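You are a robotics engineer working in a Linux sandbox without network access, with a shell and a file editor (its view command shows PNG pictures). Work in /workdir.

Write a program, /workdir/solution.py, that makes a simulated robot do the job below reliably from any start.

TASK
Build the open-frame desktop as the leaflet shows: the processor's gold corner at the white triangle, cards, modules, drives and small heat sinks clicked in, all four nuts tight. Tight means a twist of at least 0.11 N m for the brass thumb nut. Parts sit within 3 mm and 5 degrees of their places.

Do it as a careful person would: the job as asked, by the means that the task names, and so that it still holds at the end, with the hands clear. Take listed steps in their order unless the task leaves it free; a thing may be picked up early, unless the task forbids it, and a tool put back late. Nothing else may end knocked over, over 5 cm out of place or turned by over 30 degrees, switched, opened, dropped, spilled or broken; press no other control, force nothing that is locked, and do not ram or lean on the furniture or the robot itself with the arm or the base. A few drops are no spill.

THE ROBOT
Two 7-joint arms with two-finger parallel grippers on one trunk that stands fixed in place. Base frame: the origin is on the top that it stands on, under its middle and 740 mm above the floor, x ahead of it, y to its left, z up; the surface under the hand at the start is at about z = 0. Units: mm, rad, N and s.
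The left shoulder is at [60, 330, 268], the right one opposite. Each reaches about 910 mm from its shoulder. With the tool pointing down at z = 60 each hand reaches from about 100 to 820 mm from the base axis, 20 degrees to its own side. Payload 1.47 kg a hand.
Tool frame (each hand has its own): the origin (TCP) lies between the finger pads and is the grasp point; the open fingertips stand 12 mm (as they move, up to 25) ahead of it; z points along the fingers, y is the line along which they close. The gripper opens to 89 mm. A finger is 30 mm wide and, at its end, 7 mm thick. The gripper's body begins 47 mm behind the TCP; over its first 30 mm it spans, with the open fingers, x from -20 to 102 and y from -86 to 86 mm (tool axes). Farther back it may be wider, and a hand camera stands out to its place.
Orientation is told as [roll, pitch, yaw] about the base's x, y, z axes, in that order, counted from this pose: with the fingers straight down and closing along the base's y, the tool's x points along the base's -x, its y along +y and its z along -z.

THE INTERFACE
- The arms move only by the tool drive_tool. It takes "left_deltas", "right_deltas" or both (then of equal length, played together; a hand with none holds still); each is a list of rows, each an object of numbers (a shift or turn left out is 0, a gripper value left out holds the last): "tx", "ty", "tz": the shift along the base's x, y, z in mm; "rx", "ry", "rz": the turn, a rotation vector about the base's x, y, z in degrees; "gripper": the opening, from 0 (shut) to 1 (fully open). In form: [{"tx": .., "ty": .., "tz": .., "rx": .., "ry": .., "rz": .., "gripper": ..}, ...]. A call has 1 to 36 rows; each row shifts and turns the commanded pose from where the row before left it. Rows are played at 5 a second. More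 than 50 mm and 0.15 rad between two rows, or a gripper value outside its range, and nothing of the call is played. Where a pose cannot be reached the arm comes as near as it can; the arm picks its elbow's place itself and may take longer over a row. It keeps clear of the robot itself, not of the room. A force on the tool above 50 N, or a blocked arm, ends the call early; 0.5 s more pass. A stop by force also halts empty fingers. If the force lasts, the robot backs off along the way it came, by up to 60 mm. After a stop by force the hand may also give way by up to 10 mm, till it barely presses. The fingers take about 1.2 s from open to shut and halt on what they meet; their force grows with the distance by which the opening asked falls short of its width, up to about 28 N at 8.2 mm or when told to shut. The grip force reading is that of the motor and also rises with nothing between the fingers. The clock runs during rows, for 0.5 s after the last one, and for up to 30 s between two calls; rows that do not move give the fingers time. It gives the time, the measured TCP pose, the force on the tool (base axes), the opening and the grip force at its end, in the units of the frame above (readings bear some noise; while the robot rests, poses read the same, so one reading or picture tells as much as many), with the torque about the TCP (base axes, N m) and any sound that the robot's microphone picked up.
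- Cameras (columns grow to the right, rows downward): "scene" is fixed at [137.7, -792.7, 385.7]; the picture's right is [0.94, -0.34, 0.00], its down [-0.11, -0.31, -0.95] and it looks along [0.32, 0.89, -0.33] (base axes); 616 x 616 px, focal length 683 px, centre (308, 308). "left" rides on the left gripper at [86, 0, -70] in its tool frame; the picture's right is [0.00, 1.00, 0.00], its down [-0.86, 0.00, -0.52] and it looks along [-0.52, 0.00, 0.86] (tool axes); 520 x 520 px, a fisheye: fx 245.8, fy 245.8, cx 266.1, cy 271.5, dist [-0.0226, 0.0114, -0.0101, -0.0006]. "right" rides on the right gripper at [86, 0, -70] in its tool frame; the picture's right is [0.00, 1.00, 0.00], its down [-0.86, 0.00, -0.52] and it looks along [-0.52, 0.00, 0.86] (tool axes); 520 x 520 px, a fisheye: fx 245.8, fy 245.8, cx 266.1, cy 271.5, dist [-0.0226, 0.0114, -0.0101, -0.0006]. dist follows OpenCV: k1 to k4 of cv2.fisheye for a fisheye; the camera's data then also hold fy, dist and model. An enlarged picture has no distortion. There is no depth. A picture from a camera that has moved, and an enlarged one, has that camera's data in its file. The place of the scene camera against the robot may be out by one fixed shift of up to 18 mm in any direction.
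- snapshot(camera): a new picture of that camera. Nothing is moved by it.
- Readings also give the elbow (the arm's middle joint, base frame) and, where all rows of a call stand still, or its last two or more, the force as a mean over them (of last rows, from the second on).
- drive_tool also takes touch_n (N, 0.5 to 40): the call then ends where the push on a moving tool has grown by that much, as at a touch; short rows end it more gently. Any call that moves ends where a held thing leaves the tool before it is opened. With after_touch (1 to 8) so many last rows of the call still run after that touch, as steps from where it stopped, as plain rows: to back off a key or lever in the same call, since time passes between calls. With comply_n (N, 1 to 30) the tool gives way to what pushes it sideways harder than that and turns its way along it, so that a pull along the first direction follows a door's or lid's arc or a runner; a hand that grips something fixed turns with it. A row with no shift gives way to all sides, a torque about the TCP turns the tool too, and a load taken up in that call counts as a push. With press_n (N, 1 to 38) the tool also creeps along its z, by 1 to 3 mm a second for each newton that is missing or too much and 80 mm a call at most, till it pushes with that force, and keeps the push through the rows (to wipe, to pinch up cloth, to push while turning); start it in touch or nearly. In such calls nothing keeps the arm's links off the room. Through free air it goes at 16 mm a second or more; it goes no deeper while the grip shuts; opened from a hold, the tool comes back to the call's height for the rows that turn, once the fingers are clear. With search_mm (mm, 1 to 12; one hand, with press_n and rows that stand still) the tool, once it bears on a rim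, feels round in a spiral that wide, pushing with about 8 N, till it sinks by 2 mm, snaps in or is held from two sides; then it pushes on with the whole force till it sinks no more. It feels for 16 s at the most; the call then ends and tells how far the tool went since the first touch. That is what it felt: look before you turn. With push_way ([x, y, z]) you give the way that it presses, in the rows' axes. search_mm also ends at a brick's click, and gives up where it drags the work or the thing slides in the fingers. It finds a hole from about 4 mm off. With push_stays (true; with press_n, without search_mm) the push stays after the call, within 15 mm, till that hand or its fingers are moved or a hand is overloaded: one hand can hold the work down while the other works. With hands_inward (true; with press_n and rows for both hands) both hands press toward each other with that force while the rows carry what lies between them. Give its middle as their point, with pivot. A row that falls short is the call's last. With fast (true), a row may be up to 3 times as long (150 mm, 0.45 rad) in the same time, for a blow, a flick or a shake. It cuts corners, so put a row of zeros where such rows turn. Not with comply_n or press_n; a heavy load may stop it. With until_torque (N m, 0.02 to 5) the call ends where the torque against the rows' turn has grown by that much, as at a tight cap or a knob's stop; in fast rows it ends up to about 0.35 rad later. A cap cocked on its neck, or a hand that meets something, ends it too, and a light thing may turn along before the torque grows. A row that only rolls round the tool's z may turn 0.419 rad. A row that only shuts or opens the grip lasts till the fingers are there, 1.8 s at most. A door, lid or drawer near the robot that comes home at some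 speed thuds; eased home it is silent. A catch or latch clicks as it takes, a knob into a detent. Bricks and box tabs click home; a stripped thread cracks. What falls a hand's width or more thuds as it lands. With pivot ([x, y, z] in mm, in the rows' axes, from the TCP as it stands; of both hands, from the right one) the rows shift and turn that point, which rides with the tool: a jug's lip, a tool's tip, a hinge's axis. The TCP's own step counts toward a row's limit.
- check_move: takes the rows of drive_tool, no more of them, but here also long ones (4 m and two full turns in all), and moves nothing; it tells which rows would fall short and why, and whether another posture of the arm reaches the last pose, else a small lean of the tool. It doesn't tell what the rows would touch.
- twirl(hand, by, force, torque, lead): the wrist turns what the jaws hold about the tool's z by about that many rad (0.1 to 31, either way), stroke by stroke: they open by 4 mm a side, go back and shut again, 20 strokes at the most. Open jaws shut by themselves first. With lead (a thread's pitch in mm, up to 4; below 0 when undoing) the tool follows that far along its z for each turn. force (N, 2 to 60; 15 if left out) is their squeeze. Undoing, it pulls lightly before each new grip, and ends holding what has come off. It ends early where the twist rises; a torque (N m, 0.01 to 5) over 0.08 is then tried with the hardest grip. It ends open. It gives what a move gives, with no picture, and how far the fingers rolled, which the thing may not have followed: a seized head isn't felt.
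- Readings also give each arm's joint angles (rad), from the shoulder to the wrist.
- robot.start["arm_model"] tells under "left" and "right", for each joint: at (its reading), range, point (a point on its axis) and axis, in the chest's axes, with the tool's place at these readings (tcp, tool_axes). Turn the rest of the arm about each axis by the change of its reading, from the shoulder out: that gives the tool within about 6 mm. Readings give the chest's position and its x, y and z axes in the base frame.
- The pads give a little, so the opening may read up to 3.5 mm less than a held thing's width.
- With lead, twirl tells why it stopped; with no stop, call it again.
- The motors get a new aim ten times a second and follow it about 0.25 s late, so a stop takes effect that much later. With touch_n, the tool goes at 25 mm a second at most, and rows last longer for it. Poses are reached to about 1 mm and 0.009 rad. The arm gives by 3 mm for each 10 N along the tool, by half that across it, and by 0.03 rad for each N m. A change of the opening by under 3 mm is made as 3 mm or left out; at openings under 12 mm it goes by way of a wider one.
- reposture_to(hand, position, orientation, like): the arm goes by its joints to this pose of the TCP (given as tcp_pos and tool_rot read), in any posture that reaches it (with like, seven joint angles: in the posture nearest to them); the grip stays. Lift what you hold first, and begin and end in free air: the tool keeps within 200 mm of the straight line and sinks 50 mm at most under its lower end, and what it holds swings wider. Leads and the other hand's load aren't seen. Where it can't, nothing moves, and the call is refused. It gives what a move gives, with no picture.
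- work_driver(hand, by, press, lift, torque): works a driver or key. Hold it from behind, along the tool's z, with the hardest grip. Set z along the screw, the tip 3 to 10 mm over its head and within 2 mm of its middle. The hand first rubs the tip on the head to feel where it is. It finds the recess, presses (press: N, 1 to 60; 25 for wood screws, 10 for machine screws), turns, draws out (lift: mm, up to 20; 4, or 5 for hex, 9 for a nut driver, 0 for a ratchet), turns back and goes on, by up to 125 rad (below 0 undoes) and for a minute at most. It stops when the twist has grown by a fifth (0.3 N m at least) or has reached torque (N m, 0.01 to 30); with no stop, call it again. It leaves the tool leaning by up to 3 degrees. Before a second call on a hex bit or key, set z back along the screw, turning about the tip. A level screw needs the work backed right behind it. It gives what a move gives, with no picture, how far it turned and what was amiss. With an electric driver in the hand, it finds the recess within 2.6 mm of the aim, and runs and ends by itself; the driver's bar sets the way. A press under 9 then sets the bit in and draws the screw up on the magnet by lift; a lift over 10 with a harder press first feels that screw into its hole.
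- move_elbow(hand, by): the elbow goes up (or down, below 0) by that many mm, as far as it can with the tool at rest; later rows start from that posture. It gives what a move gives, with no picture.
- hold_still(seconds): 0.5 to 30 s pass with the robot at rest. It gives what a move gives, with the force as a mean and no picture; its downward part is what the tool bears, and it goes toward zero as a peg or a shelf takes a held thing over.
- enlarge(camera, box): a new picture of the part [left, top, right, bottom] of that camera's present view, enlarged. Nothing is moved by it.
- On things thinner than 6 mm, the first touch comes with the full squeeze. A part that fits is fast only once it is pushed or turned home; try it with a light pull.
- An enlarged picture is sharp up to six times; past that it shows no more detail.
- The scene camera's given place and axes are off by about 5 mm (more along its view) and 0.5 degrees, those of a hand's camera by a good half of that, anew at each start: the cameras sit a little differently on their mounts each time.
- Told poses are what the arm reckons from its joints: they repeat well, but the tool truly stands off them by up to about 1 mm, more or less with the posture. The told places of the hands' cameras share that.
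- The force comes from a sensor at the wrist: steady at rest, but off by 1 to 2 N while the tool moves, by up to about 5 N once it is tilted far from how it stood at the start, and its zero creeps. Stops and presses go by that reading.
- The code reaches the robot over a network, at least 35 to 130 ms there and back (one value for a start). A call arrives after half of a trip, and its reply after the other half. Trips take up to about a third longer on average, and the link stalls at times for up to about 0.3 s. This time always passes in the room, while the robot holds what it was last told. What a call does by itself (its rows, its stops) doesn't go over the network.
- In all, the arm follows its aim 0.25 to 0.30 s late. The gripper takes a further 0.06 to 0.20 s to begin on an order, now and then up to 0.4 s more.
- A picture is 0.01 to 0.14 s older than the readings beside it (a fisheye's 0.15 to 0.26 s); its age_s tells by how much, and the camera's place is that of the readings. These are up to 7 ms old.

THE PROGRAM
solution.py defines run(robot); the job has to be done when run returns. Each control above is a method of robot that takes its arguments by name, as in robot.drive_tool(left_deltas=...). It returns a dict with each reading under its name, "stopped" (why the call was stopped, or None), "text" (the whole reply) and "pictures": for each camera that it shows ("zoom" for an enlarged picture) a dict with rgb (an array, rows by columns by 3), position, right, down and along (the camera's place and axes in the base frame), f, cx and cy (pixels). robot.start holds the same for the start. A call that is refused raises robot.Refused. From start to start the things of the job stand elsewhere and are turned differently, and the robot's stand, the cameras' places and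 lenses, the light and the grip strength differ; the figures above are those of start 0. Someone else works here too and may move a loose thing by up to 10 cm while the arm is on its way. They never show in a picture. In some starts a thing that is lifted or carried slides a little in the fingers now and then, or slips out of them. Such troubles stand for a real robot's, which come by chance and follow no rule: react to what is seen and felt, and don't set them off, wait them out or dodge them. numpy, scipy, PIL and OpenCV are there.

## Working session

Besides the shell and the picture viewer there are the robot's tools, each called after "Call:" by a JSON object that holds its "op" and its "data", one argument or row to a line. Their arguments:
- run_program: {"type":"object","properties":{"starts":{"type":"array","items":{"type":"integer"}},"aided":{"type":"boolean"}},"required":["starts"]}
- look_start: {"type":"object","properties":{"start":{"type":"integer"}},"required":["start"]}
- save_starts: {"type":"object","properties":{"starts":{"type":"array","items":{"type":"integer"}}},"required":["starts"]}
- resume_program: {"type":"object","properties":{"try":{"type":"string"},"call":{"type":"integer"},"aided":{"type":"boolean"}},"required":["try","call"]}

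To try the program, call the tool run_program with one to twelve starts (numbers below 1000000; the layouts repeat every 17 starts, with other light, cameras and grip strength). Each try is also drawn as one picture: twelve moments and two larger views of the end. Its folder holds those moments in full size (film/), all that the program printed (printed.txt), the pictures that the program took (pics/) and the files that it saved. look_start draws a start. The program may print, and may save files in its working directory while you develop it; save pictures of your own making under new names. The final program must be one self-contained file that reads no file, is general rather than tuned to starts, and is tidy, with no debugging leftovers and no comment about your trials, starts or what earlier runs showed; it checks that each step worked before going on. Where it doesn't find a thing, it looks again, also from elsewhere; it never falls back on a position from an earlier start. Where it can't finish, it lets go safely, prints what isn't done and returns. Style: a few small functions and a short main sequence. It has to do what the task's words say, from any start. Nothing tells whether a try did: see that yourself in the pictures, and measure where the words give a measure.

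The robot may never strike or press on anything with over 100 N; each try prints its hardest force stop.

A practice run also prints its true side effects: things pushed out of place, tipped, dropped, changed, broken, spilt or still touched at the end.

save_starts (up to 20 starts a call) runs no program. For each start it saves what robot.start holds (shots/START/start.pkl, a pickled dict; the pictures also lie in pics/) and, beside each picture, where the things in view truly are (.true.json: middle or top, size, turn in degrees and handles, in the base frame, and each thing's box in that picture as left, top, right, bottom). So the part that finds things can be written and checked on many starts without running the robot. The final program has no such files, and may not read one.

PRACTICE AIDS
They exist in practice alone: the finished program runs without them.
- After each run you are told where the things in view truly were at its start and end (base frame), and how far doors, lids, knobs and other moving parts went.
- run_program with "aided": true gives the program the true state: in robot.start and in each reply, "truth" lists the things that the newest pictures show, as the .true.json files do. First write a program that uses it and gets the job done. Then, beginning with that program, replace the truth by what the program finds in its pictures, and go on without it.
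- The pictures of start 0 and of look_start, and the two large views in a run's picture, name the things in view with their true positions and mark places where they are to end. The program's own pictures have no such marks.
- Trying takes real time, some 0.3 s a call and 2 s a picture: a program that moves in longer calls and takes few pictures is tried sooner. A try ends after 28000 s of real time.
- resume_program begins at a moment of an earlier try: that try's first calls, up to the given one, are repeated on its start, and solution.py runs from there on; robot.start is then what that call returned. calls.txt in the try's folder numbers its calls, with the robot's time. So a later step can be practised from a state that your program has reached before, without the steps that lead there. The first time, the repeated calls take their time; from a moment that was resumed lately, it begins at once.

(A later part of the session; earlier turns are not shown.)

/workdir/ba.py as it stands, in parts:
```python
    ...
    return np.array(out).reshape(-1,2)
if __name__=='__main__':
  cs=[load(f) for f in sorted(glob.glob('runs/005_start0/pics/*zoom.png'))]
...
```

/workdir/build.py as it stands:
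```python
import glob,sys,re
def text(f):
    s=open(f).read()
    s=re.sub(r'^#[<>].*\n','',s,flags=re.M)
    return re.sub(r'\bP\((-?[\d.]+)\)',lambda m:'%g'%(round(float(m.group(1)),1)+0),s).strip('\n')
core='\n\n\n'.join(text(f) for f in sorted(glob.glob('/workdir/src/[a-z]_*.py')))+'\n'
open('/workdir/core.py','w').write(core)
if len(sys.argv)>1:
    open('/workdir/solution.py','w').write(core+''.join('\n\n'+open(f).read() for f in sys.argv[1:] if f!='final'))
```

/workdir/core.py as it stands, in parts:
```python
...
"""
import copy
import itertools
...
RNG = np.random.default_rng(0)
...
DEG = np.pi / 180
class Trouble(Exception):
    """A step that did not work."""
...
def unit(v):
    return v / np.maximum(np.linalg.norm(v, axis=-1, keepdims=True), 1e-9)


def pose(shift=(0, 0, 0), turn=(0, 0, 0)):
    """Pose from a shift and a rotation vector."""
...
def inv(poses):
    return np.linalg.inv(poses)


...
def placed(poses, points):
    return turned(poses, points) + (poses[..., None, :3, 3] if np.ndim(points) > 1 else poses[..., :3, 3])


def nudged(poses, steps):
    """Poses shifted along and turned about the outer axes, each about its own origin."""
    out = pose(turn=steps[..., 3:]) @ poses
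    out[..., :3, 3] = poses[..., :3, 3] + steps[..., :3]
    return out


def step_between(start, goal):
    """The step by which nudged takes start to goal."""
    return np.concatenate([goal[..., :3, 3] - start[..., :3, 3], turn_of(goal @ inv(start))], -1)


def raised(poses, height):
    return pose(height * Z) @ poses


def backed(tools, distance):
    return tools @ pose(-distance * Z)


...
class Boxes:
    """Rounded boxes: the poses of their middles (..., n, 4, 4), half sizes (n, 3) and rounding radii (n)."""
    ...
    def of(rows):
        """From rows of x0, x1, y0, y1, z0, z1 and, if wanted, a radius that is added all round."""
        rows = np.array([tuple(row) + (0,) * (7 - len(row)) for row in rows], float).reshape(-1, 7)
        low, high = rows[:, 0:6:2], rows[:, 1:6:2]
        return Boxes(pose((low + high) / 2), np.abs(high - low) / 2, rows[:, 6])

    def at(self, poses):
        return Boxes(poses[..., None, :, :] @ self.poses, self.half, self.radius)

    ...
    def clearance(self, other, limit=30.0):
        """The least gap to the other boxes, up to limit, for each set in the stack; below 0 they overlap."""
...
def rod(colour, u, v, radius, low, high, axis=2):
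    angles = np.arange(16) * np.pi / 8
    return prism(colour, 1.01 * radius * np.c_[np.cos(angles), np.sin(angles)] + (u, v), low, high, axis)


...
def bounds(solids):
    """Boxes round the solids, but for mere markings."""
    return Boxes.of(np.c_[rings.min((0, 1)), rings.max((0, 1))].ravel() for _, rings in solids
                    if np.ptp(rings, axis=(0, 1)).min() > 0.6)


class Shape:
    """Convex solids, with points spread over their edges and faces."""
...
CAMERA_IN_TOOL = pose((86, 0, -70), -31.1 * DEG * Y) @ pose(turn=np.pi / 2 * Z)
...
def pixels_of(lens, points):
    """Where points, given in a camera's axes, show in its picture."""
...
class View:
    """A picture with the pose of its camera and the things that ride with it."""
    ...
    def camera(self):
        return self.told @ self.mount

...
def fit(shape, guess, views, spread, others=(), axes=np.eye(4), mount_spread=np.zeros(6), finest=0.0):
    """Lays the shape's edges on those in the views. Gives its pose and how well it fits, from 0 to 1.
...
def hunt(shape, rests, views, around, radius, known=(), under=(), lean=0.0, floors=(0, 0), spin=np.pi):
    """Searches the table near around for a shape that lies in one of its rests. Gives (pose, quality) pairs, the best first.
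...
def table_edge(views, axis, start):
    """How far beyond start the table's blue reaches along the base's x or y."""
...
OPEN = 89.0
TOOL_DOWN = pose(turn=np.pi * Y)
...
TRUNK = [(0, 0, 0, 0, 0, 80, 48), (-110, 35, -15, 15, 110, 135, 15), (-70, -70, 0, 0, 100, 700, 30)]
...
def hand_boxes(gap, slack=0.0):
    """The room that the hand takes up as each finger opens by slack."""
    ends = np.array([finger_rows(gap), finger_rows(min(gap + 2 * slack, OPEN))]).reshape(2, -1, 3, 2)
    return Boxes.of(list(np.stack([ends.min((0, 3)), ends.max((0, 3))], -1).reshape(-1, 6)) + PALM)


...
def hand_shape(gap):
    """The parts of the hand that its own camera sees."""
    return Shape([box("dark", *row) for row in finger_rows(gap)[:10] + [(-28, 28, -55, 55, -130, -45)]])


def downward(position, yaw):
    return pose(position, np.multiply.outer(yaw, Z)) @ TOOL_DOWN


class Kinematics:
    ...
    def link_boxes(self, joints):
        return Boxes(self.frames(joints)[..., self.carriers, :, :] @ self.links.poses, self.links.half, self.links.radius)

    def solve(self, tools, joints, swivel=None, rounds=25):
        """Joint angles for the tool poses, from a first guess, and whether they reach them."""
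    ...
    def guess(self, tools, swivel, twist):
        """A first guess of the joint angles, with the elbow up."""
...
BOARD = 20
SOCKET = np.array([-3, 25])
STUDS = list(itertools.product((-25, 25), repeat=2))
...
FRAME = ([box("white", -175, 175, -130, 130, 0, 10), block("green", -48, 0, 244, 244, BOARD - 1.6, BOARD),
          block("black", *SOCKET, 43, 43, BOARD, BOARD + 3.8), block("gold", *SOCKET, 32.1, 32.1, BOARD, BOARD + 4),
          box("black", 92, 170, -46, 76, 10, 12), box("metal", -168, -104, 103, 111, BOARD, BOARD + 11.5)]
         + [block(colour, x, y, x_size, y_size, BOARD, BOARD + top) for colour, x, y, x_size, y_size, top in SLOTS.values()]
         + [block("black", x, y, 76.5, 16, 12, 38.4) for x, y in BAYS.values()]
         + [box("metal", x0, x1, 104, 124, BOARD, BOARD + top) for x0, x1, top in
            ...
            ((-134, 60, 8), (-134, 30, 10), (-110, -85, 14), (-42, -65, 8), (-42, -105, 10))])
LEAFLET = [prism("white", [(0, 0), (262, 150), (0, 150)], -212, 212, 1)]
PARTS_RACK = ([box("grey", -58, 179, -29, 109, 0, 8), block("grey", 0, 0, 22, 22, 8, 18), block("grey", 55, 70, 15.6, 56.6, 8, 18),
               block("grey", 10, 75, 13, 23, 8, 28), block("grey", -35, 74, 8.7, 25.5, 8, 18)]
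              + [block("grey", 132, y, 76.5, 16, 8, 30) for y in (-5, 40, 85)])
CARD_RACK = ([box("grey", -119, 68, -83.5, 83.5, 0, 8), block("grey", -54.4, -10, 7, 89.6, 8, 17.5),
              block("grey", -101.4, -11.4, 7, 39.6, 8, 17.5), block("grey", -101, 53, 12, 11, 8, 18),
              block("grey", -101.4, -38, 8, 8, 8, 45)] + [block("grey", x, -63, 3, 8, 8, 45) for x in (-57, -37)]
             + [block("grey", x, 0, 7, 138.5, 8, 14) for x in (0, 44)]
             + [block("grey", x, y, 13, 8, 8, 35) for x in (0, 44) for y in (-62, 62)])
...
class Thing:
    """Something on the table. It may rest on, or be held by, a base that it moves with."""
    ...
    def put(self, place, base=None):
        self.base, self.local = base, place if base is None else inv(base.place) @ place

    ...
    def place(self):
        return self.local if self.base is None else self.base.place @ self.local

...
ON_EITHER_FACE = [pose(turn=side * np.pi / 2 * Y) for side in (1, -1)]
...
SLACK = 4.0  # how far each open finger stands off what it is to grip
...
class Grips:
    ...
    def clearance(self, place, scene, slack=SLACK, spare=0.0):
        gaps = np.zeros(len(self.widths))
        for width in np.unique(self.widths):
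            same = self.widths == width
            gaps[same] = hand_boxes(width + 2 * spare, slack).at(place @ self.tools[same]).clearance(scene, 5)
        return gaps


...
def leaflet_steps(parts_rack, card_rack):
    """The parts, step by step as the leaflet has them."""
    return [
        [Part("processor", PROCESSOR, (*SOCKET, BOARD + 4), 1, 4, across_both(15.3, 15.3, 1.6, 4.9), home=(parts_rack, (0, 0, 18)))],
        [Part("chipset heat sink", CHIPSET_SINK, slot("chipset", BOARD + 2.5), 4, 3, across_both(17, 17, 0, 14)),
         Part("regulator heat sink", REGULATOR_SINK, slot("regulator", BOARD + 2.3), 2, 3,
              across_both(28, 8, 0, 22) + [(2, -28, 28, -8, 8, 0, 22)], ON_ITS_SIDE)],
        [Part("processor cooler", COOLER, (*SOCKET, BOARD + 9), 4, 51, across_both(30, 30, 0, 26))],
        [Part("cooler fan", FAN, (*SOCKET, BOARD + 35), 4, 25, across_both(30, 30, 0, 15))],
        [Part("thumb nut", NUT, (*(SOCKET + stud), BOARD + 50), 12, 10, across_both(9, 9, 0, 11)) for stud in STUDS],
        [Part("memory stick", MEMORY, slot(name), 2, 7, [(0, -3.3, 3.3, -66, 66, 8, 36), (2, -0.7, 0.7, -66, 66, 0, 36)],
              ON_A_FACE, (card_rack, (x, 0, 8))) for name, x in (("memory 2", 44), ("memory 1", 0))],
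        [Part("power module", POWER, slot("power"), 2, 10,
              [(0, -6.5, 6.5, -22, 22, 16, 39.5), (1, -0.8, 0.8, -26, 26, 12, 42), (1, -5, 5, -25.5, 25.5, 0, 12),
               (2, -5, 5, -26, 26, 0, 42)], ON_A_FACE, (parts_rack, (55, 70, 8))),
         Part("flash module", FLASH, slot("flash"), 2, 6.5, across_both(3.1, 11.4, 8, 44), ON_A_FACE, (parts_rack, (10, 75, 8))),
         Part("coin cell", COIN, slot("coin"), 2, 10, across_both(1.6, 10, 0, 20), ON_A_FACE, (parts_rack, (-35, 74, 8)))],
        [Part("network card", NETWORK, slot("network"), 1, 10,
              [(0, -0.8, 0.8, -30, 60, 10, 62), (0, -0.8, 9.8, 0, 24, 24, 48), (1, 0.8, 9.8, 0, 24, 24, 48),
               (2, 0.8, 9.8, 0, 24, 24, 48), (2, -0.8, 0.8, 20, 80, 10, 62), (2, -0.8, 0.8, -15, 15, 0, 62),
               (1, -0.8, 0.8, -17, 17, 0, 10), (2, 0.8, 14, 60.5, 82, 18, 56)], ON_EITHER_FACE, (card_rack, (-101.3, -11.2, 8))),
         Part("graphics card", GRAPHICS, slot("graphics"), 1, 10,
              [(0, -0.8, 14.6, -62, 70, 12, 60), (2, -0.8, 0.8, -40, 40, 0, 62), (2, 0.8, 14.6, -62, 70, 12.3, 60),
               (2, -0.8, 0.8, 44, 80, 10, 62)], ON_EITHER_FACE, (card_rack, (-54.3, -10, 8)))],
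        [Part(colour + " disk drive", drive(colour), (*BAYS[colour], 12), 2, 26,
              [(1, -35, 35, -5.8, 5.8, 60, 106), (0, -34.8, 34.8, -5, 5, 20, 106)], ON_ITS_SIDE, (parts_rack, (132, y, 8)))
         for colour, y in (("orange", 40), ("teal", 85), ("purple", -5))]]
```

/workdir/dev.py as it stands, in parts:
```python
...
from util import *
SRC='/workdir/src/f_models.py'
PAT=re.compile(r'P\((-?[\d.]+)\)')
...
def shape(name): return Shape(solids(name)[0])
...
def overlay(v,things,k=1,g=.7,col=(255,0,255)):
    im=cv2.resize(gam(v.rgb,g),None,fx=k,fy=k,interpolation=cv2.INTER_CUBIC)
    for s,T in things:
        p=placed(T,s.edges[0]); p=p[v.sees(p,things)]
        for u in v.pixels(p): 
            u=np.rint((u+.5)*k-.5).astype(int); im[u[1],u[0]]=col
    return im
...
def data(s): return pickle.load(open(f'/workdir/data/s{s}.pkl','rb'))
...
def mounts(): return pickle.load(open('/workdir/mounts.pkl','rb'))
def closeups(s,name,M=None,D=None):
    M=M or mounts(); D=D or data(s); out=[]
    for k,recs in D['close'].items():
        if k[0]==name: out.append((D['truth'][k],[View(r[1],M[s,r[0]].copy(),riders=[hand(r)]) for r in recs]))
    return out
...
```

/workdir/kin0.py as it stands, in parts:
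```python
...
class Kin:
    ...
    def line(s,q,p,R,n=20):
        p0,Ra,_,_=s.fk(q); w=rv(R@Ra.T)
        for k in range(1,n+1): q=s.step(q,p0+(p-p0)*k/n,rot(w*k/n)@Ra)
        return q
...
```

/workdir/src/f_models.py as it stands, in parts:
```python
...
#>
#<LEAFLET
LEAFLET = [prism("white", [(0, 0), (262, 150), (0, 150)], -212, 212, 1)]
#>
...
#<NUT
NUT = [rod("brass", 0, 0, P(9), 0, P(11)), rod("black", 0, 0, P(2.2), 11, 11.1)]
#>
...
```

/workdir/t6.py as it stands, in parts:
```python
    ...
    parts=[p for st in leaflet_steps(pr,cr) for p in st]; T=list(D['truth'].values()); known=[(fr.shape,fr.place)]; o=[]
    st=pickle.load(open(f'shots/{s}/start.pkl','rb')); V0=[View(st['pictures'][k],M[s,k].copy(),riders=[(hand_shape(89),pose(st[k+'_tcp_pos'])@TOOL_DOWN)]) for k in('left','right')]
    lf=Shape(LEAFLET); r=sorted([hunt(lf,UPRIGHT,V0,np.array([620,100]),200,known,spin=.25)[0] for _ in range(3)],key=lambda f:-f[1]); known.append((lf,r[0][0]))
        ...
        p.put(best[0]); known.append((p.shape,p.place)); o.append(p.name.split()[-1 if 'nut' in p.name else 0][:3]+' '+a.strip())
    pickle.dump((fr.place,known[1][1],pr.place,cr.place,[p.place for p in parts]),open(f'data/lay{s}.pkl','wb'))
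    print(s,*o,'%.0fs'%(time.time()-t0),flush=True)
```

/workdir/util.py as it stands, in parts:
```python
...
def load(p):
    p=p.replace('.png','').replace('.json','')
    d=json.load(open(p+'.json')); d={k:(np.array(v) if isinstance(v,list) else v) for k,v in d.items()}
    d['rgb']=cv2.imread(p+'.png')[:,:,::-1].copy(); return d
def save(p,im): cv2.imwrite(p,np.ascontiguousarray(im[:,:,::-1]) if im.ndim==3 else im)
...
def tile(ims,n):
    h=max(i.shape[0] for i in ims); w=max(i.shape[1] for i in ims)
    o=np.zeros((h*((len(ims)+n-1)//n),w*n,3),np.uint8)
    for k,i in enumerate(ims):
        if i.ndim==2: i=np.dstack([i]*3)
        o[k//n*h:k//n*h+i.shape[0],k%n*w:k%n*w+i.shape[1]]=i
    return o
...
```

View /workdir/v/a.png

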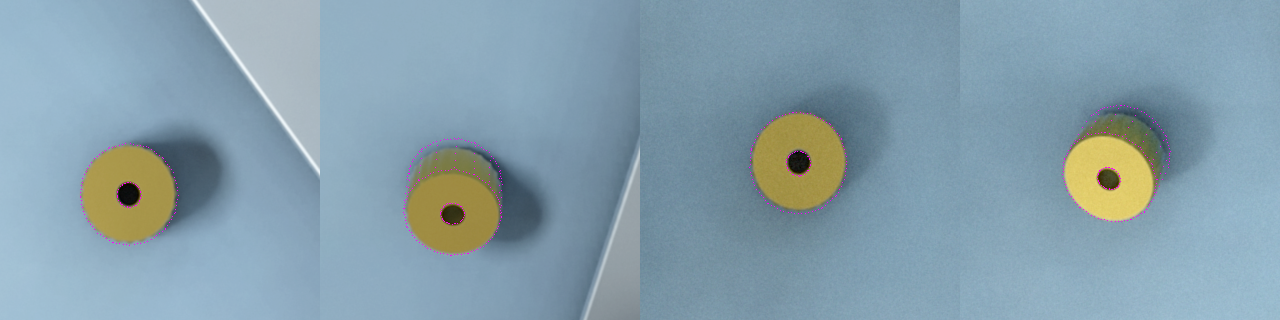

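```bash
cd /workdir; export OMP_NUM_THREADS=1 OPENBLAS_NUM_THREADS=1
python3 - <<'E'
p='src/f_models.py'; t=open(p).read()
t=t.replace('NUT = [rod("brass", 0, 0, P(9), 0, P(11)), rod("black", 0, 0, P(2.2), 11, 11.1)]','NUT = [rod("yellow", 0, 0, P(4.5), 0, 3), rod("yellow", 0, 0, P(8.6), P(3), 11), rod("dark", 0, 0, P(2.1), 11, 11.1)]')
t=t.replace('''#>
#<LEAFLET''','''FRAME_BODY = bounds(FRAME) + Boxes.of([(x, x, y, y, BOARD, 78, 2.5) for x, y in SOCKET + STUDS]
                                      + [(-110, -90, -60, 95, BOARD, BOARD + 8), (-40, 40, -60, -30, BOARD, BOARD + 8)])
#>
#<LEAFLET''')
t=t.replace('''-212, 212, 1)]
''','''-212, 212, 1)]
LEAFLET_BODY = Boxes.of([(0, 80, -215, 215, -40, 302, 6)]).at(pose(turn=np.arctan2(150, 262) * Y))
''')
open(p,'w').write(t)
E
cat > src/e_robot.py <<'E'
POSTURES = [(0, 0), (0.6, 0), (-0.6, 0), (0, 1.5), (0, -1.5), (1.1, 0), (-1.1, 0)]  # elbow swivel, wrist twist
NO_BOXES = Boxes.of([])


def strain(joints):
    """How awkward postures are."""
    return (np.abs(joints[..., 2]) + np.abs(joints[..., 4]) + np.abs(joints[..., 6]) / 2) / 4 + 0.15 / np.abs(joints[..., 5])


class Arm(Kinematics):
    """One arm: its readings, its hand camera and its moves."""

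    def __init__(self, robot, side):
        super().__init__(robot.start, side)
        self.robot, self.side = robot, side
        self.other = self.held = None
        self.read(robot.start)
        self.aim = self.place
        self.parked = np.array([0 if side == "left" else -0.5, -1, 0, 2.5, 0, 1.64, 0])
        self.mount, self.gains = np.eye(4), np.ones(3)  # the camera's true pose in its told one, and its white balance
        self.first_view = self.view_of(robot.start["pictures"][side])

    def read(self, reply):
        self.joints, self.gap = np.array(reply[self.side + "_joint angles"]), reply[self.side + "_finger_gap"]
        turn = Rotation.from_euler("xyz", reply[self.side + "_tool_rot"]).as_rotvec()
        self.place = pose(reply[self.side + "_tcp_pos"], turn) @ TOOL_DOWN
        self.force = np.array(reply[self.side + "_contact_force"])

    def call(self, control, **arguments):
        try:
            reply = getattr(self.robot, control)(**arguments)
        except self.robot.Refused as refusal:
            raise Trouble(f"{control} was refused: {refusal}") from None
        self.read(reply)
        self.other.read(reply)
        if reply["stopped"] or "press_n" in arguments or control == "twirl":
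            self.aim = self.place
        return reply

    def hand(self):
        """The hand and what it holds, in the tool's axes."""
        return hand_boxes(self.gap) + (self.held.body.at(self.held.local) if self.held else NO_BOXES)

    def boxes(self, joints):
        return self.link_boxes(joints) + hand_boxes(self.gap).at(self.tool(joints))

    def room_for(self, joints, hand, scene):
        """The clearance of the arm, and of a hand on it, from the scene and from the arm itself."""
        links, hand = self.link_boxes(joints), hand.at(self.tool(joints))
        upper, fore = links[:5], links[10:]
        return np.minimum.reduce([links[2:].clearance(scene) - 8, hand.clearance(scene),
                                  (hand + fore).clearance(upper) - 8, hand.clearance(links[5:10]) - 8])

    def postures(self, stops, hand, scene, margin):
        """For each of many ways, a posture at its first stop from which the tool gets to the others; and whether there is one."""
        joints, found = np.zeros((len(stops[0]), 7)), np.zeros(len(stops[0]), bool)
        for swivel, twist in POSTURES:
            left = np.flatnonzero(~found)
            for k, tools in enumerate(stops):
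                if len(left) and k == 0:
                    bent, reached = self.solve(tools[left], self.guess(tools[left], swivel, twist), swivel)
                    joints[left] = bent
                elif len(left):
                    bent, reached = self.solve(tools[left], joints[left], rounds=8)
                if len(left):
                    left = left[reached][self.room_for(bent[reached], NO_BOXES if k else hand, scene) >= (0 if k else margin)]
            found[left] = True
        return joints, found

    def route(self, goal, scene):
        """Postures by way of which the arm gets to the goal without touching anything."""
        hand, ends = self.hand(), np.array([self.joints, goal])
        margin = min(20, self.room_for(ends, hand, scene).min() - 1.5)

        def free(a, b):
            steps = np.linspace(a, b, 2 + int(np.abs(b - a).max() / 0.04))
            return self.room_for(steps, hand, scene).min() >= margin

        def detours(end, spread):
            shifts = np.array([(0, 0, 0), (0, 0, 50), (0, 0, 110), (0, 0, 190)] * 3, float)
            shifts[4:] += RNG.normal(0, spread, (8, 3))
            vias, reached = self.solve(pose(shifts) @ self.tool(end), end, rounds=10)
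            return [end] + [via for via in vias[1:][reached[1:]] if free(end, via)]

        if free(*ends):
            return [goal]
        for spread in (40, 80, 120, 120):
            pairs = itertools.product(detours(ends[0], spread), detours(ends[1], spread))
            for a, b in sorted(pairs, key=lambda vias: np.abs(np.diff([ends[0], *vias, goal], axis=0)).sum())[1:50]:
                if free(a, b):
                    return [via for via in (a, b) if np.abs(via - ends).max(1).min() > 1e-6] + [goal]
        raise Trouble(f"there is no free way for the {self.side} arm")

    def travel(self, goal, scene):
        if np.abs(goal - self.joints).max() < 0.01:
            return
        for joints in self.route(goal, scene):
            tool = self.tool(joints)
            turn = Rotation.from_matrix((tool @ inv(TOOL_DOWN))[:3, :3]).as_euler("xyz")
            reply = self.call("reposture_to", hand=self.side, position=tool[:3, 3].tolist(),
                              orientation=turn.tolist(), like=joints.tolist())
            if reply["stopped"]:
                raise Trouble(reply["stopped"])
            self.aim = tool

    def drive(self, rows, **options):
        return self.call("drive_tool", **{self.side + "_deltas": rows}, **options)

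    def slide(self, goal, speed=150, **options):
        """Takes the tool along a straight line. Tells whether it got there."""
        step = step_between(self.aim, goal)
        count = int(np.clip(np.ceil(max(np.linalg.norm(step[:3]) * 5 / speed, np.linalg.norm(step[3:]) / 0.12)), 1, 36))
        row = dict(zip(("tx", "ty", "tz", "rx", "ry", "rz"), (np.r_[step[:3], step[3:] / DEG] / count).tolist()))
        self.aim = goal
        return not self.drive([row] * count, **options)["stopped"]

    def reach(self, goal, **options):
        """Slides the tool to the goal, and then takes up what it fell short by."""
        arrived = self.slide(goal, **options)
        for _ in range(3):
            miss = step_between(self.place, goal)
            if not arrived or np.abs(miss * [1, 1, 1, 60, 60, 60]).max() < 0.15:
                break
            arrived = self.slide(nudged(self.aim, miss), **options)
        return arrived

    def open_to(self, gap):
        self.drive([{"gripper": float(np.clip(gap / OPEN, 0, 1))}])

    def view_of(self, picture):
        view = View(picture, self.mount, self.gains, [(hand_shape(round(self.gap)), self.place)])
        self.gains = view.gains
        return view

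    def look_at(self, points):
        """An enlarged picture that holds the points."""
        self.call("hold_still", seconds=0.5)
        pixels = pixels_of(self.first_view.lens, placed(inv(self.place @ CAMERA_IN_TOOL @ self.mount), points)).clip(60, 460)
        middle, half = (pixels.max(0) + pixels.min(0)) / 2, np.clip(np.ptp(pixels, axis=0).max() / 2, 42, 170)
        box = np.r_[middle - half, middle + half].clip(20, 500)
        return self.view_of(self.robot.enlarge(camera=self.side, box=box.tolist())["pictures"]["zoom"])

    def viewpoint(self, target, distance, scene, unlike=(), heading=None):
        """A posture from which the camera sees the target from above, if possible from a new side."""
        count = 160
        lean, bearing = 40 * DEG * RNG.random(count), 2 * np.pi * RNG.random(count)
        sights = pose(turn=lean[:, None] * np.c_[np.cos(bearing), np.sin(bearing), np.zeros(count)])
        yaw = 2 * np.pi * RNG.random(count) if heading is None else heading + RNG.normal(0, 0.2, count)
        cameras = pose(target) @ sights @ backed(downward(np.zeros(3), yaw), distance) @ pose(turn=np.pi / 2 * Z)
        tools = cameras @ pose(turn=-16 * DEG * X) @ inv(CAMERA_IN_TOOL)
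        joints, found = self.postures([tools], self.hand(), scene, 20)
        ray = Boxes.of([(0, 0, 0, 0, 60, distance - 130, 12)]).at(cameras)
        found &= np.minimum(ray.clearance(scene), ray.clearance(self.link_boxes(joints)) - 15) > 0
        cost = 2 * lean + 0.3 * np.abs(joints - self.joints).max(1) + np.abs(joints[:, 2]) / 2
        for view in unlike:
            cost += 4 * np.maximum(0, 0.55 - np.arccos(unit(target - view.camera[:3, 3]) @ cameras[:, :3, 2].T * 0.9999))
        if not found.any():
            raise Trouble(f"the {self.side} camera has no view of {np.round(target)}")
        return joints[np.argmin(np.where(found, cost, np.inf))]
E
cat > src/h_bench.py <<'E'
# ---------------------------------------------------------------- the bench

class Bench:
    """The two arms, the room and the things in it."""

    def __init__(self, robot):
        self.arms = left, right = Arm(robot, "left"), Arm(robot, "right")
        left.other, right.other = right, left
        self.frame, self.leaflet = Thing("frame", FRAME, FRAME_BODY), Thing("leaflet", LEAFLET, LEAFLET_BODY)
        self.racks = Thing("parts rack", PARTS_RACK), Thing("card rack", CARD_RACK)
        self.steps = leaflet_steps(*self.racks)
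        self.parts = [part for step in self.steps for part in step]
        self.set_walls(680, table_edge([left.first_view], 1, 420))
        self.unknown = Boxes.of([(150, 900, -900, 900, 0, 115), (500, 900, -300, 500, 0, 270), (-200, 150, -900, 900, 0, 60)])

    def set_walls(self, back, left):
        self.back, self.left = back, left
        self.room = Boxes.of(TRUNK + [(-400, 1000, -900, 900, -200, 0), (back, 1000, -900, 900, 0, 1200),
                                      (-400, 1000, left, 1000, 0, 1200), (-400, 130, left - 25, left, 260, 1200)])
        self.walls = Shape([box("grey", back, 1200, -1200, 1200, -800, 800), box("grey", -1200, 1200, left, 1200, -800, 800)])

    def found(self, *without):
        things = self.frame, self.leaflet, *self.racks, *self.parts
        return [thing for thing in things if thing.local is not None and thing not in without]

    def sights(self, *without):
        return [(thing.shape, thing.place) for thing in self.found(*without)]

    def scene(self, arm, *without, parked=False):
        """All that the arm must keep clear of, with the other arm where it is or parked."""
        boxes = self.room + self.unknown + arm.other.boxes(arm.other.parked if parked else arm.other.joints)
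        return sum((thing.body.at(thing.place) for thing in self.found(arm.held, *without)), boxes)

    def park(self, arm):
        arm.travel(arm.parked, self.scene(arm))

    def go(self, arm, joints):
        """Takes an arm to a posture, with the other one out of the way."""
        self.park(arm.other)
        arm.travel(joints, self.scene(arm))

    def look(self, points, distance, unlike=(), heading=None, arms=None):
        """A view of the points, by the nearest arm that can get one."""
        target = points.mean(0)
        for arm in arms or sorted(self.arms, key=lambda arm: np.linalg.norm(arm.foot - target)):
            with contextlib.suppress(Trouble):
                self.go(arm, arm.viewpoint(target, distance, self.scene(arm, parked=True), unlike, heading))
                return arm.look_at(points)
        raise Trouble(f"no camera gets a view of {np.round(target)}")
E
cat > src/j_plan.py <<'E'
# ---------------------------------------------------------------- choosing grips

APPROACH = 65.0  # how far short of a grip the hand stops to look
HOVER = 40.0  # how far above its seat's mouth a part stops
HANDOVER = 3.0  # the cost of passing a part to the other hand
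MOST_LEAN = 100 * DEG


def usable(bench, arm, part, grips, place, stops_of, lean_cost):
    """The cost of each grip with the part at a place, infinite where the arm cannot use it, and the postures to arrive in."""
    scene, tools = bench.scene(arm, part, parked=True), place @ grips.tools
    lean = np.arccos(np.clip(-tools[:, 2, 2], -1, 1))
    costs, joints = np.where(lean < MOST_LEAN, lean_cost * lean ** 2, np.inf), np.zeros((len(tools), 7))
    gaps = grips[lean < MOST_LEAN].clearance(place, scene)
    costs[lean < MOST_LEAN] += np.where(gaps > 0.8, 1.5 / np.maximum(gaps, 0.8), np.inf)
    order = np.argsort(costs + grips.costs)[:np.isfinite(costs).sum()]
    if len(order):
        _, firsts, kinds = np.unique(tools[order, :3, :3].round(2) + 0, axis=0, return_index=True, return_inverse=True)
        postures, found = arm.postures(stops_of(tools[order[firsts]]), hand_boxes(30), scene, 5)
        costs[order] += np.where(found, strain(postures), np.inf)[kinds.ravel()]
        joints[order] = postures[kinds.ravel()]
    return costs, joints


def lift_of(part):
    """How far a part must rise to be clear of its holder and its neighbours."""
    return 60.0


def at_pick(bench, arm, part, grips):
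    return usable(bench, arm, part, grips, part.place,
                  lambda tools: [backed(tools, APPROACH), tools, raised(tools, lift_of(part))], 1.2)


def at_seat(bench, arm, part, grips):
    """The cost of setting the part in with each grip, the best of its seats for that, and the postures to arrive in."""
    options = [usable(bench, arm, part, grips, bench.frame.place @ seat,
                      lambda tools: [raised(tools, part.depth + HOVER), tools, backed(tools, APPROACH)], 2.5) for seat in part.seats]
    costs, joints = map(np.array, zip(*options))
    best = costs.argmin(0)
    off_centre = np.linalg.norm(placed(grips.tools, 15 * Z)[:, :2], axis=1)
    return costs.min(0) + off_centre / 30, part.seats[best], joints[best, np.arange(len(best))]


def cheapest(costs, count, shuffle):
    """Some of the cheapest, with a little chance in the choice."""
    return np.argsort(costs + shuffle * RNG.random(len(costs)))[:min(count, np.isfinite(costs).sum())]


def onward(bench, arm, part, grips, handovers):
    """The cost of getting the part in from each grip with so many handovers, and the other hand's next grips."""
    if handovers == 0:
        return at_seat(bench, arm, part, grips)[0], None
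    takers = part.grips if handovers == 1 else part.grips[cheapest(part.grips.costs, 300, 3)]
    later = takers.costs + onward(bench, arm.other, part, takers, handovers - 1)[0]
    chosen = cheapest(later, 50, 1.5)
    if len(chosen) == 0:
        return np.full(len(grips.costs), np.inf), None
    gaps = np.array([grips.clearance(np.eye(4), hand_boxes(takers.widths[k], SLACK).at(takers.tools[k])) for k in chosen])
    apart = takers.tools[chosen, :3, 2] @ grips.tools[:, :3, 2].T < 0.3
    costs = np.where((gaps > 2.5) & apart, 5 / np.maximum(gaps, 2.5), np.inf) + later[chosen, None] + HANDOVER
    return costs.min(0), takers[chosen[costs.argmin(0)]]


def choose(bench, part, options):
    """The best of several (arm, grips, costs so far): the arm, its grip, and the other hand's next grip if one is needed."""
    best, least = None, np.inf
    for handovers in range(3):
        for arm, grips, costs in options:
            chosen = cheapest(costs, 150 if handovers else len(costs), 1.5)
            if len(chosen) and costs.min() + handovers * (HANDOVER + 2) < least:
                later, takers = onward(bench, arm, part, grips[chosen], handovers)
                total = costs[chosen] + later + 0.1 * RNG.random(len(chosen))
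                if total.min() < least:
                    k = [total.argmin()]
                    best, least = (arm, grips[chosen[k]], takers and takers[k]), total.min()
    if best is None:
        raise Trouble(f"no grip gets the {part.name} into its place")
    return best


def meeting(bench, giver, part, grip):
    """Postures of both arms in which the giver shows the part, and the other hand stands ready for the grip."""
    taker, count = giver.other, 3000
    places = pose(RNG.uniform((220, -150, 130), (450, 200, 320), (count, 3)), Rotation.random(count, RNG).as_rotvec())
    gives, takes = places @ inv(part.local), places @ grip.tools[0]
    natural = sum(tools[:, :3, 2] @ unit(np.array([100, -arm.foot[1], -400])) for arm, tools in ((giver, gives), (taker, takes)))
    chosen = np.argsort(-natural)[:120]
    gives, takes, scene = gives[chosen], takes[chosen], bench.scene(giver, parked=True)
    give_joints, given = giver.postures([gives, backed(gives, APPROACH)], giver.hand(), scene, 20)
    take_joints, taken = taker.postures([backed(takes, APPROACH), takes], hand_boxes(grip.widths[0], SLACK),
                                        bench.scene(taker, part, parked=True), 20)
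    closed = taker.solve(takes, take_joints, rounds=8)[0]
    room = np.minimum(giver.boxes(give_joints).clearance(taker.link_boxes(closed)),
                      giver.link_boxes(give_joints).clearance(taker.boxes(closed)))
    costs = np.where(given & taken & (room > 15), strain(give_joints) + strain(take_joints) + places[chosen, 2, 3] / 200, np.inf)
    if np.isinf(costs.min()):
        raise Trouble(f"the hands cannot meet at the {part.name}")
    return give_joints[costs.argmin()], take_joints[costs.argmin()]
E
sed -i 's/^import copy$/import contextlib\nimport copy/' src/a_geometry.py
sed -i 's/across_both(9, 9, 0, 11)/across_both(8.8, 8.8, 3, 11)/' src/g_parts.py
python3 build.py
cat > t7.py <<'E'
from dev import *
import time,sys,types,core
from core import *
def bench_of(s):
    st=pickle.load(open(f'shots/{s}/start.pkl','rb')); B=Bench(types.SimpleNamespace(start=st)); D=data(s)
    F,L,PR,CR,PP=pickle.load(open(f'data/lay{s}.pkl','rb')); B.frame.put(F); B.leaflet.put(L); B.racks[0].put(PR); B.racks[1].put(CR)
    B.set_walls(L[0,3]+200,D['wall']); B.unknown=NO_BOXES
    T=list(D['truth'].values())
    for p,x in zip(B.parts,PP):
        p.put(x); e=min([np.linalg.norm(p.middle-t['centre']) for t in T if t['name']==p.name] or [0])
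        if e>15: p.local=None
    return B
def g(p,place,grip): t=place@grip.tools[0]; return 'w%.0f l%.0f'%(grip.widths[0],np.arccos(-t[2,2].clip(-1,1))/DEG)
if __name__=='__main__':
  cache={}
  for s in map(int,sys.argv[2:]):
    B=bench_of(s); o=[]; t00=time.time()
    for p in B.parts:
        if p.name in cache: p.grips=cache[p.name]
        if p.local is not None and (sys.argv[1]=='all' or any(k in p.name for k in sys.argv[1].split(','))):
            t0=time.time(); cache[p.name]=G=p.grips
            try:
                arm,grip,nxt=choose(B,p,[(a,G,G.costs+at_pick(B,a,p,G)[0]) for a in B.arms]); d=arm.side[0].upper()+g(p,p.place,grip)
                while nxt is not None:
                    arm.held=p; p.base=arm; p.local=inv(grip.tools[0]); meeting(B,arm,p,nxt); arm.held=None; arm=arm.other; arm.held=p; p.base=arm; p.local=inv(nxt.tools[0])
                    arm,grip,nxt=choose(B,p,[(arm,nxt,np.zeros(1))]); d+='>'+arm.side[0].upper()+'w%.0f'%grip.widths[0]
                    if len(d)>40: break
                c,seat,_=at_seat(B,arm,p,grip); d+=' %s c%.1f'%(g(p,seat[0],grip).split()[1],c[0]+grip.costs[0])
            except Trouble as e: d='FAIL '+str(e)[:12]
            for a in B.arms: a.held=None
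            o.append('%s[%s %.0fs]'%(p.name.split()[-1 if 'nut' in p.name or 'cooler' in p.name else 0][:3],d,time.time()-t0))
        p.put(B.frame.place@p.seats[0],B.frame)
    print(s,*o,flush=True)
  print({k:len(v.costs) for k,v in cache.items()})
E
timeout 550 python3 t7.py all 1 > o1.txt 2>&1 & timeout 550 python3 t7.py all 4 > o2.txt 2>&1; wait; cat o1.txt o2.txt
```

```text
1 pro[Rw31 l1 l0 c1.8 0s] chi[Lw34 l0 l0 c0.9 1s] reg[Lw22 l0>Rw56 l0 c1.0 2s] coo[Lw60 l0 l0 c0.8 2s] fan[Lw60 l30 l30 c2.5 1s] nut[Lw18 l0 l0 c1.1 2s] nut[Rw18 l0 l0 c1.0 2s] nut[Lw18 l0 l0 c1.1 2s] nut[Rw18 l15 l15 c1.7 2s] mem[Lw7 l1 l0 c0.9 1s] mem[Lw7 l2 l0 c0.9 1s] pow[Lw52 l2 l0 c1.4 1s] fla[Lw6 l1 l0 c1.0 1s] coi[Lw3 l0 l0 c1.4 1s] gra[Lw48 l1>Rw15>Lw15 l0 c1.1 4s] ora[Lw12 l1 l0 c1.2 1s] tea[Rw12 l0 l0 c1.2 1s] pur[Lw12 l0 l0 c1.3 1s]
{'processor': 102, 'chipset heat sink': 3264, 'regulator heat sink': 5566, 'processor cooler': 4112, 'cooler fan': 4024, 'thumb nut': 2774, 'memory stick': 5122, 'power module': 5522, 'flash module': 3408, 'coin cell': 2734, 'graphics card': 4647, 'orange disk drive': 4136, 'teal disk drive': 4128, 'purple disk drive': 4106}
4 pro[Lw31 l1 l0 c1.9 0s] chi[Rw34 l15 l15 c1.5 1s] coo[Lw60 l0 l0 c0.8 1s] fan[Rw60 l0 l0 c0.9 1s] nut[Rw18 l0 l0 c1.1 2s] nut[Rw18 l15 l15 c1.4 2s] nut[Lw18 l0 l0 c1.1 2s] nut[Lw18 l0 l0 c1.1 2s] mem[Lw7 l1 l0 c0.9 1s] mem[Lw7 l0 l0 c0.9 1s] pow[Rw52 l1 l0 c1.3 1s] fla[Lw6 l0 l0 c1.1 1s] coi[Lw3 l1 l0 c1.4 1s] net[FAIL no grip gets 1s] gra[Lw48 l3>Rw15 l0 c1.2 2s] ora[Rw12 l0 l0 c1.2 1s] tea[Rw12 l1 l0 c1.2 1s] pur[Rw12 l0 l0 c1.2 1s]
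{'processor': 102, 'chipset heat sink': 3264, 'processor cooler': 4120, 'cooler fan': 4016, 'thumb nut': 2776, 'memory stick': 5112, 'power module': 5510, 'flash module': 3412, 'coin cell': 2726, 'network card': 4474, 'graphics card': 4651, 'orange disk drive': 4146, 'teal disk drive': 4138, 'purple disk drive': 4144}
```

```bash
cd /workdir; export OMP_NUM_THREADS=1 OPENBLAS_NUM_THREADS=1
timeout 570 python3 t7.py card,reg,pow,fan,coin,cooler 0 1 2 3 4 5 6 7 8 > o1.txt 2>&1 & timeout 570 python3 t7.py card,reg,pow,fan,coin,cooler 9 10 11 12 13 14 15 16 > o2.txt 2>&1; wait; cat o1.txt o2.txt | grep -v '^{' | sed 's/ [0-9]*s\]/]/g'
```

```text
0 reg[Lw22 l0>Rw56 l0 c1.0] coo[Rw60 l0 l0 c0.9] fan[Lw60 l15 l15 c1.6] pow[Rw52 l7>Lw13 l0 c1.0] net[Lw24 l9>Rw2>Lw52>Rw11 l0 c1.5] gra[Lw15 l1 l0 c1.1]
1 reg[Lw22 l0>Rw56 l0 c1.0] coo[Rw60 l0 l0 c0.9] fan[Lw60 l30 l30 c2.5] pow[Lw52 l2 l0 c1.4] coi[Lw3 l0 l0 c1.4] gra[Lw48 l1>Rw15>Lw15 l0 c1.1]
2 reg[Rw22 l0>Lw56 l0 c1.1] coo[Lw60 l0 l0 c0.8] fan[Lw60 l0 l0 c0.9] pow[Rw52 l1 l0 c1.3] coi[Lw3 l1 l0 c1.4] net[Lw11 l1 l0 c1.5] gra[Lw48 l4>Rw15 l0 c1.2]
3 reg[Lw22 l0>Rw56 l0 c1.0] coo[Lw60 l0 l0 c0.8] fan[Rw60 l0 l0 c1.0] pow[Rw52 l1 l0 c1.3] coi[Lw3 l0 l0 c1.4] net[Lw38 l17>Rw11 l0 c1.5] gra[Lw15 l1 l0 c1.2]
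4 coo[Lw60 l0 l0 c0.8] fan[Rw60 l0 l0 c0.9] pow[Rw52 l1 l0 c1.3] coi[Lw3 l1 l0 c1.4] net[FAIL no grip gets] gra[Lw48 l3>Rw15 l0 c1.2]
5 coi[Lw3 l15 l15 c1.9] net[Lw24 l3 l0 c2.8] gra[Lw15 l1 l0 c1.1]
6 reg[Rw22 l0>Lw56 l0 c1.1] coo[Rw60 l0 l0 c0.8] fan[Rw60 l0 l0 c0.9] pow[Rw52 l1 l0 c1.3] coi[Lw3 l2 l0 c1.6] net[Lw24 l9>Rw24 l15 c3.7] gra[Lw62 l18>Rw15 l0 c1.3]
7 reg[Rw56 l15 l15 c1.4] coo[Lw60 l0 l0 c0.8] fan[Lw60 l0 l0 c1.0] pow[Lw42 l2>Rw52 l0 c1.3] coi[Lw3 l15 l15 c1.9] net[Lw24 l27>Rw52>Lw11 l0 c1.6] gra[Lw48 l3>Rw15 l0 c1.2]
8 coo[Rw60 l15 l15 c1.4] fan[Rw60 l0 l0 c0.9] pow[Rw52 l1 l0 c1.3] coi[Lw20 l13 l15 c2.8] net[Lw24 l62 l30 c4.6] gra[Lw15 l2 l0 c1.1]
9 reg[Rw22 l0>Lw56 l0 c1.1] coo[Lw60 l0 l0 c0.8] fan[Lw60 l0 l0 c1.0] pow[Rw52 l4>Lw13 l0 c1.0] coi[Lw3 l16 l15 c1.9] net[FAIL no grip gets] gra[Lw15 l1 l0 c1.2]
10 reg[Rw56 l0 l0 c1.0] coo[Lw60 l0 l0 c0.9] fan[Lw60 l0 l0 c0.9] pow[Rw52 l1 l0 c1.4] coi[Rw3 l0 l0 c1.4]
11 coo[Rw60 l15 l15 c1.4] fan[Lw60 l0 l0 c0.9] pow[Rw52 l0 l0 c1.3] coi[Lw3 l15 l15 c1.8] net[Lw24 l1>Rw24>Lw52>Rw24 l15 c3.2] gra[Lw15 l2 l0 c1.1]
12 coo[Rw60 l0 l0 c0.9] fan[Lw60 l0 l0 c0.9] pow[Rw52 l0 l0 c1.3] coi[Lw3 l2 l0 c1.4] net[Lw24 l45 l45 c4.8] gra[Lw15 l59>Rw15 l15 c2.3]
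13 reg[Rw22 l30>Lw56 l0 c1.1] coo[Lw60 l0 l0 c0.8] fan[Lw60 l0 l0 c0.9] pow[Rw52 l9>Lw13 l0 c0.9] coi[Rw3 l1 l0 c1.5] net[FAIL no grip gets] gra[Lw15 l1 l0 c1.4]
14 reg[Rw22 l0>Lw56 l0 c1.1] coo[Rw60 l0 l0 c1.5] fan[Rw60 l15 l15 c1.7] pow[Lw42 l1>Rw52 l0 c1.3] coi[Lw3 l1 l0 c1.6] net[Lw52 l14>Rw11 l0 c1.6] gra[Lw15 l15 l15 c1.4]
15 reg[Lw22 l0>Rw56 l0 c1.0] coo[Rw60 l0 l0 c0.8] fan[Rw60 l30 l30 c2.6] pow[Rw52 l0 l0 c1.3] coi[Lw3 l2 l0 c1.4] gra[Lw48 l2>Rw15 l0 c1.2]
16 reg[Rw22 l15>Lw56 l0 c1.0] coo[Lw60 l0 l0 c0.8] fan[Lw60 l0 l0 c1.0] pow[Rw52 l0 l0 c1.3] coi[Lw3 l1 l0 c1.4] net[FAIL no grip gets] gra[Lw48 l7>Rw15 l0 c1.2]
```

```bash
cd /workdir; export OMP_NUM_THREADS=1 OPENBLAS_NUM_THREADS=1
cat > t.py <<'E'
from dev import *
from core import *
M=mounts(); ims=[]; S=shape('NETWORK')
K={'tab':(0,0,0),'pcbA':(0,-30,10),'pcbB':(0,-30,62),'chip':(9.8,12,36),'brLo':(15.2,82,10),'brHi':(15.2,82,72),'brLo-':(-2.7,82,10),'brHi-':(-2.7,82,72)}
for s in (4,9,16,13,0,1,6,7):
    D=data(s); F,L,PR,CR,PP=pickle.load(open(f'data/lay{s}.pkl','rb'))
    for t,V in closeups(s,'network card',M,D)[:1]:
        T,q=hunt(S,ON_EITHER_FACE,V,t['centre'],20,under=[(Shape(CARD_RACK),CR)],lean=.3,floors=(-3,9))[0]
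        T,q=fit(S,T,V,np.array([1,1,2,.05,.05,.02]),[(Shape(CARD_RACK),CR)])
        print(s,'q%.2f'%q,'Xup %.2f'%T[2,0],' '.join('%s %.1f'%(k,placed(T,np.array(v,float))[2]) for k,v in K.items()),'wall gap %.0f'%(D['wall']-placed(T,S.corners)[:,1].max()),t['handles'] if 'handles' in t else '')
        if len(ims)<6: ims.append(overlay(V[1],[(S,T)]))
save('v/a.png',tile(ims,3))
E
python3 t.py
```

```text
4 q0.52 Xup -0.98 tab 4.4 pcbA 3.0 pcbB 11.0 chip 1.5 brLo -0.9 brHi 8.6 brLo- 16.7 brHi- 26.2 wall gap 10 
9 q0.39 Xup -0.99 tab 28.8 pcbA 32.6 pcbB 30.1 chip 15.7 brLo 1.7 brHi -1.2 brLo- 19.4 brHi- 16.5 wall gap 10 
16 q0.53 Xup -0.98 tab 4.8 pcbA 3.5 pcbB 11.3 chip 1.7 brLo -0.9 brHi 8.3 brLo- 16.7 brHi- 25.9 wall gap 10 
13 q0.37 Xup 1.00 tab 6.1 pcbA 4.5 pcbB 0.2 chip 13.3 brLo 22.7 brHi 17.6 brLo- 4.9 brHi- -0.2 wall gap -7 
0 q0.36 Xup 0.99 tab 7.4 pcbA 5.3 pcbB -0.8 chip 13.3 brLo 23.9 brHi 16.7 brLo- 6.2 brHi- -1.1 wall gap -2 
1 q0.53 Xup 1.00 tab 0.1 pcbA -0.5 pcbB -0.6 chip 10.1 brLo 17.0 brHi 16.9 brLo- -0.9 brHi- -1.0 wall gap -8 
6 q0.33 Xup 0.99 tab 6.6 pcbA 4.6 pcbB -1.0 chip 12.8 brLo 23.1 brHi 16.4 brLo- 5.3 brHi- -1.4 wall gap -3 
7 q0.42 Xup 1.00 tab 1.2 pcbA 0.5 pcbB 3.8 chip 13.7 brLo 20.3 brHi 24.2 brLo- 2.5 brHi- 6.4 wall gap -3 
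```

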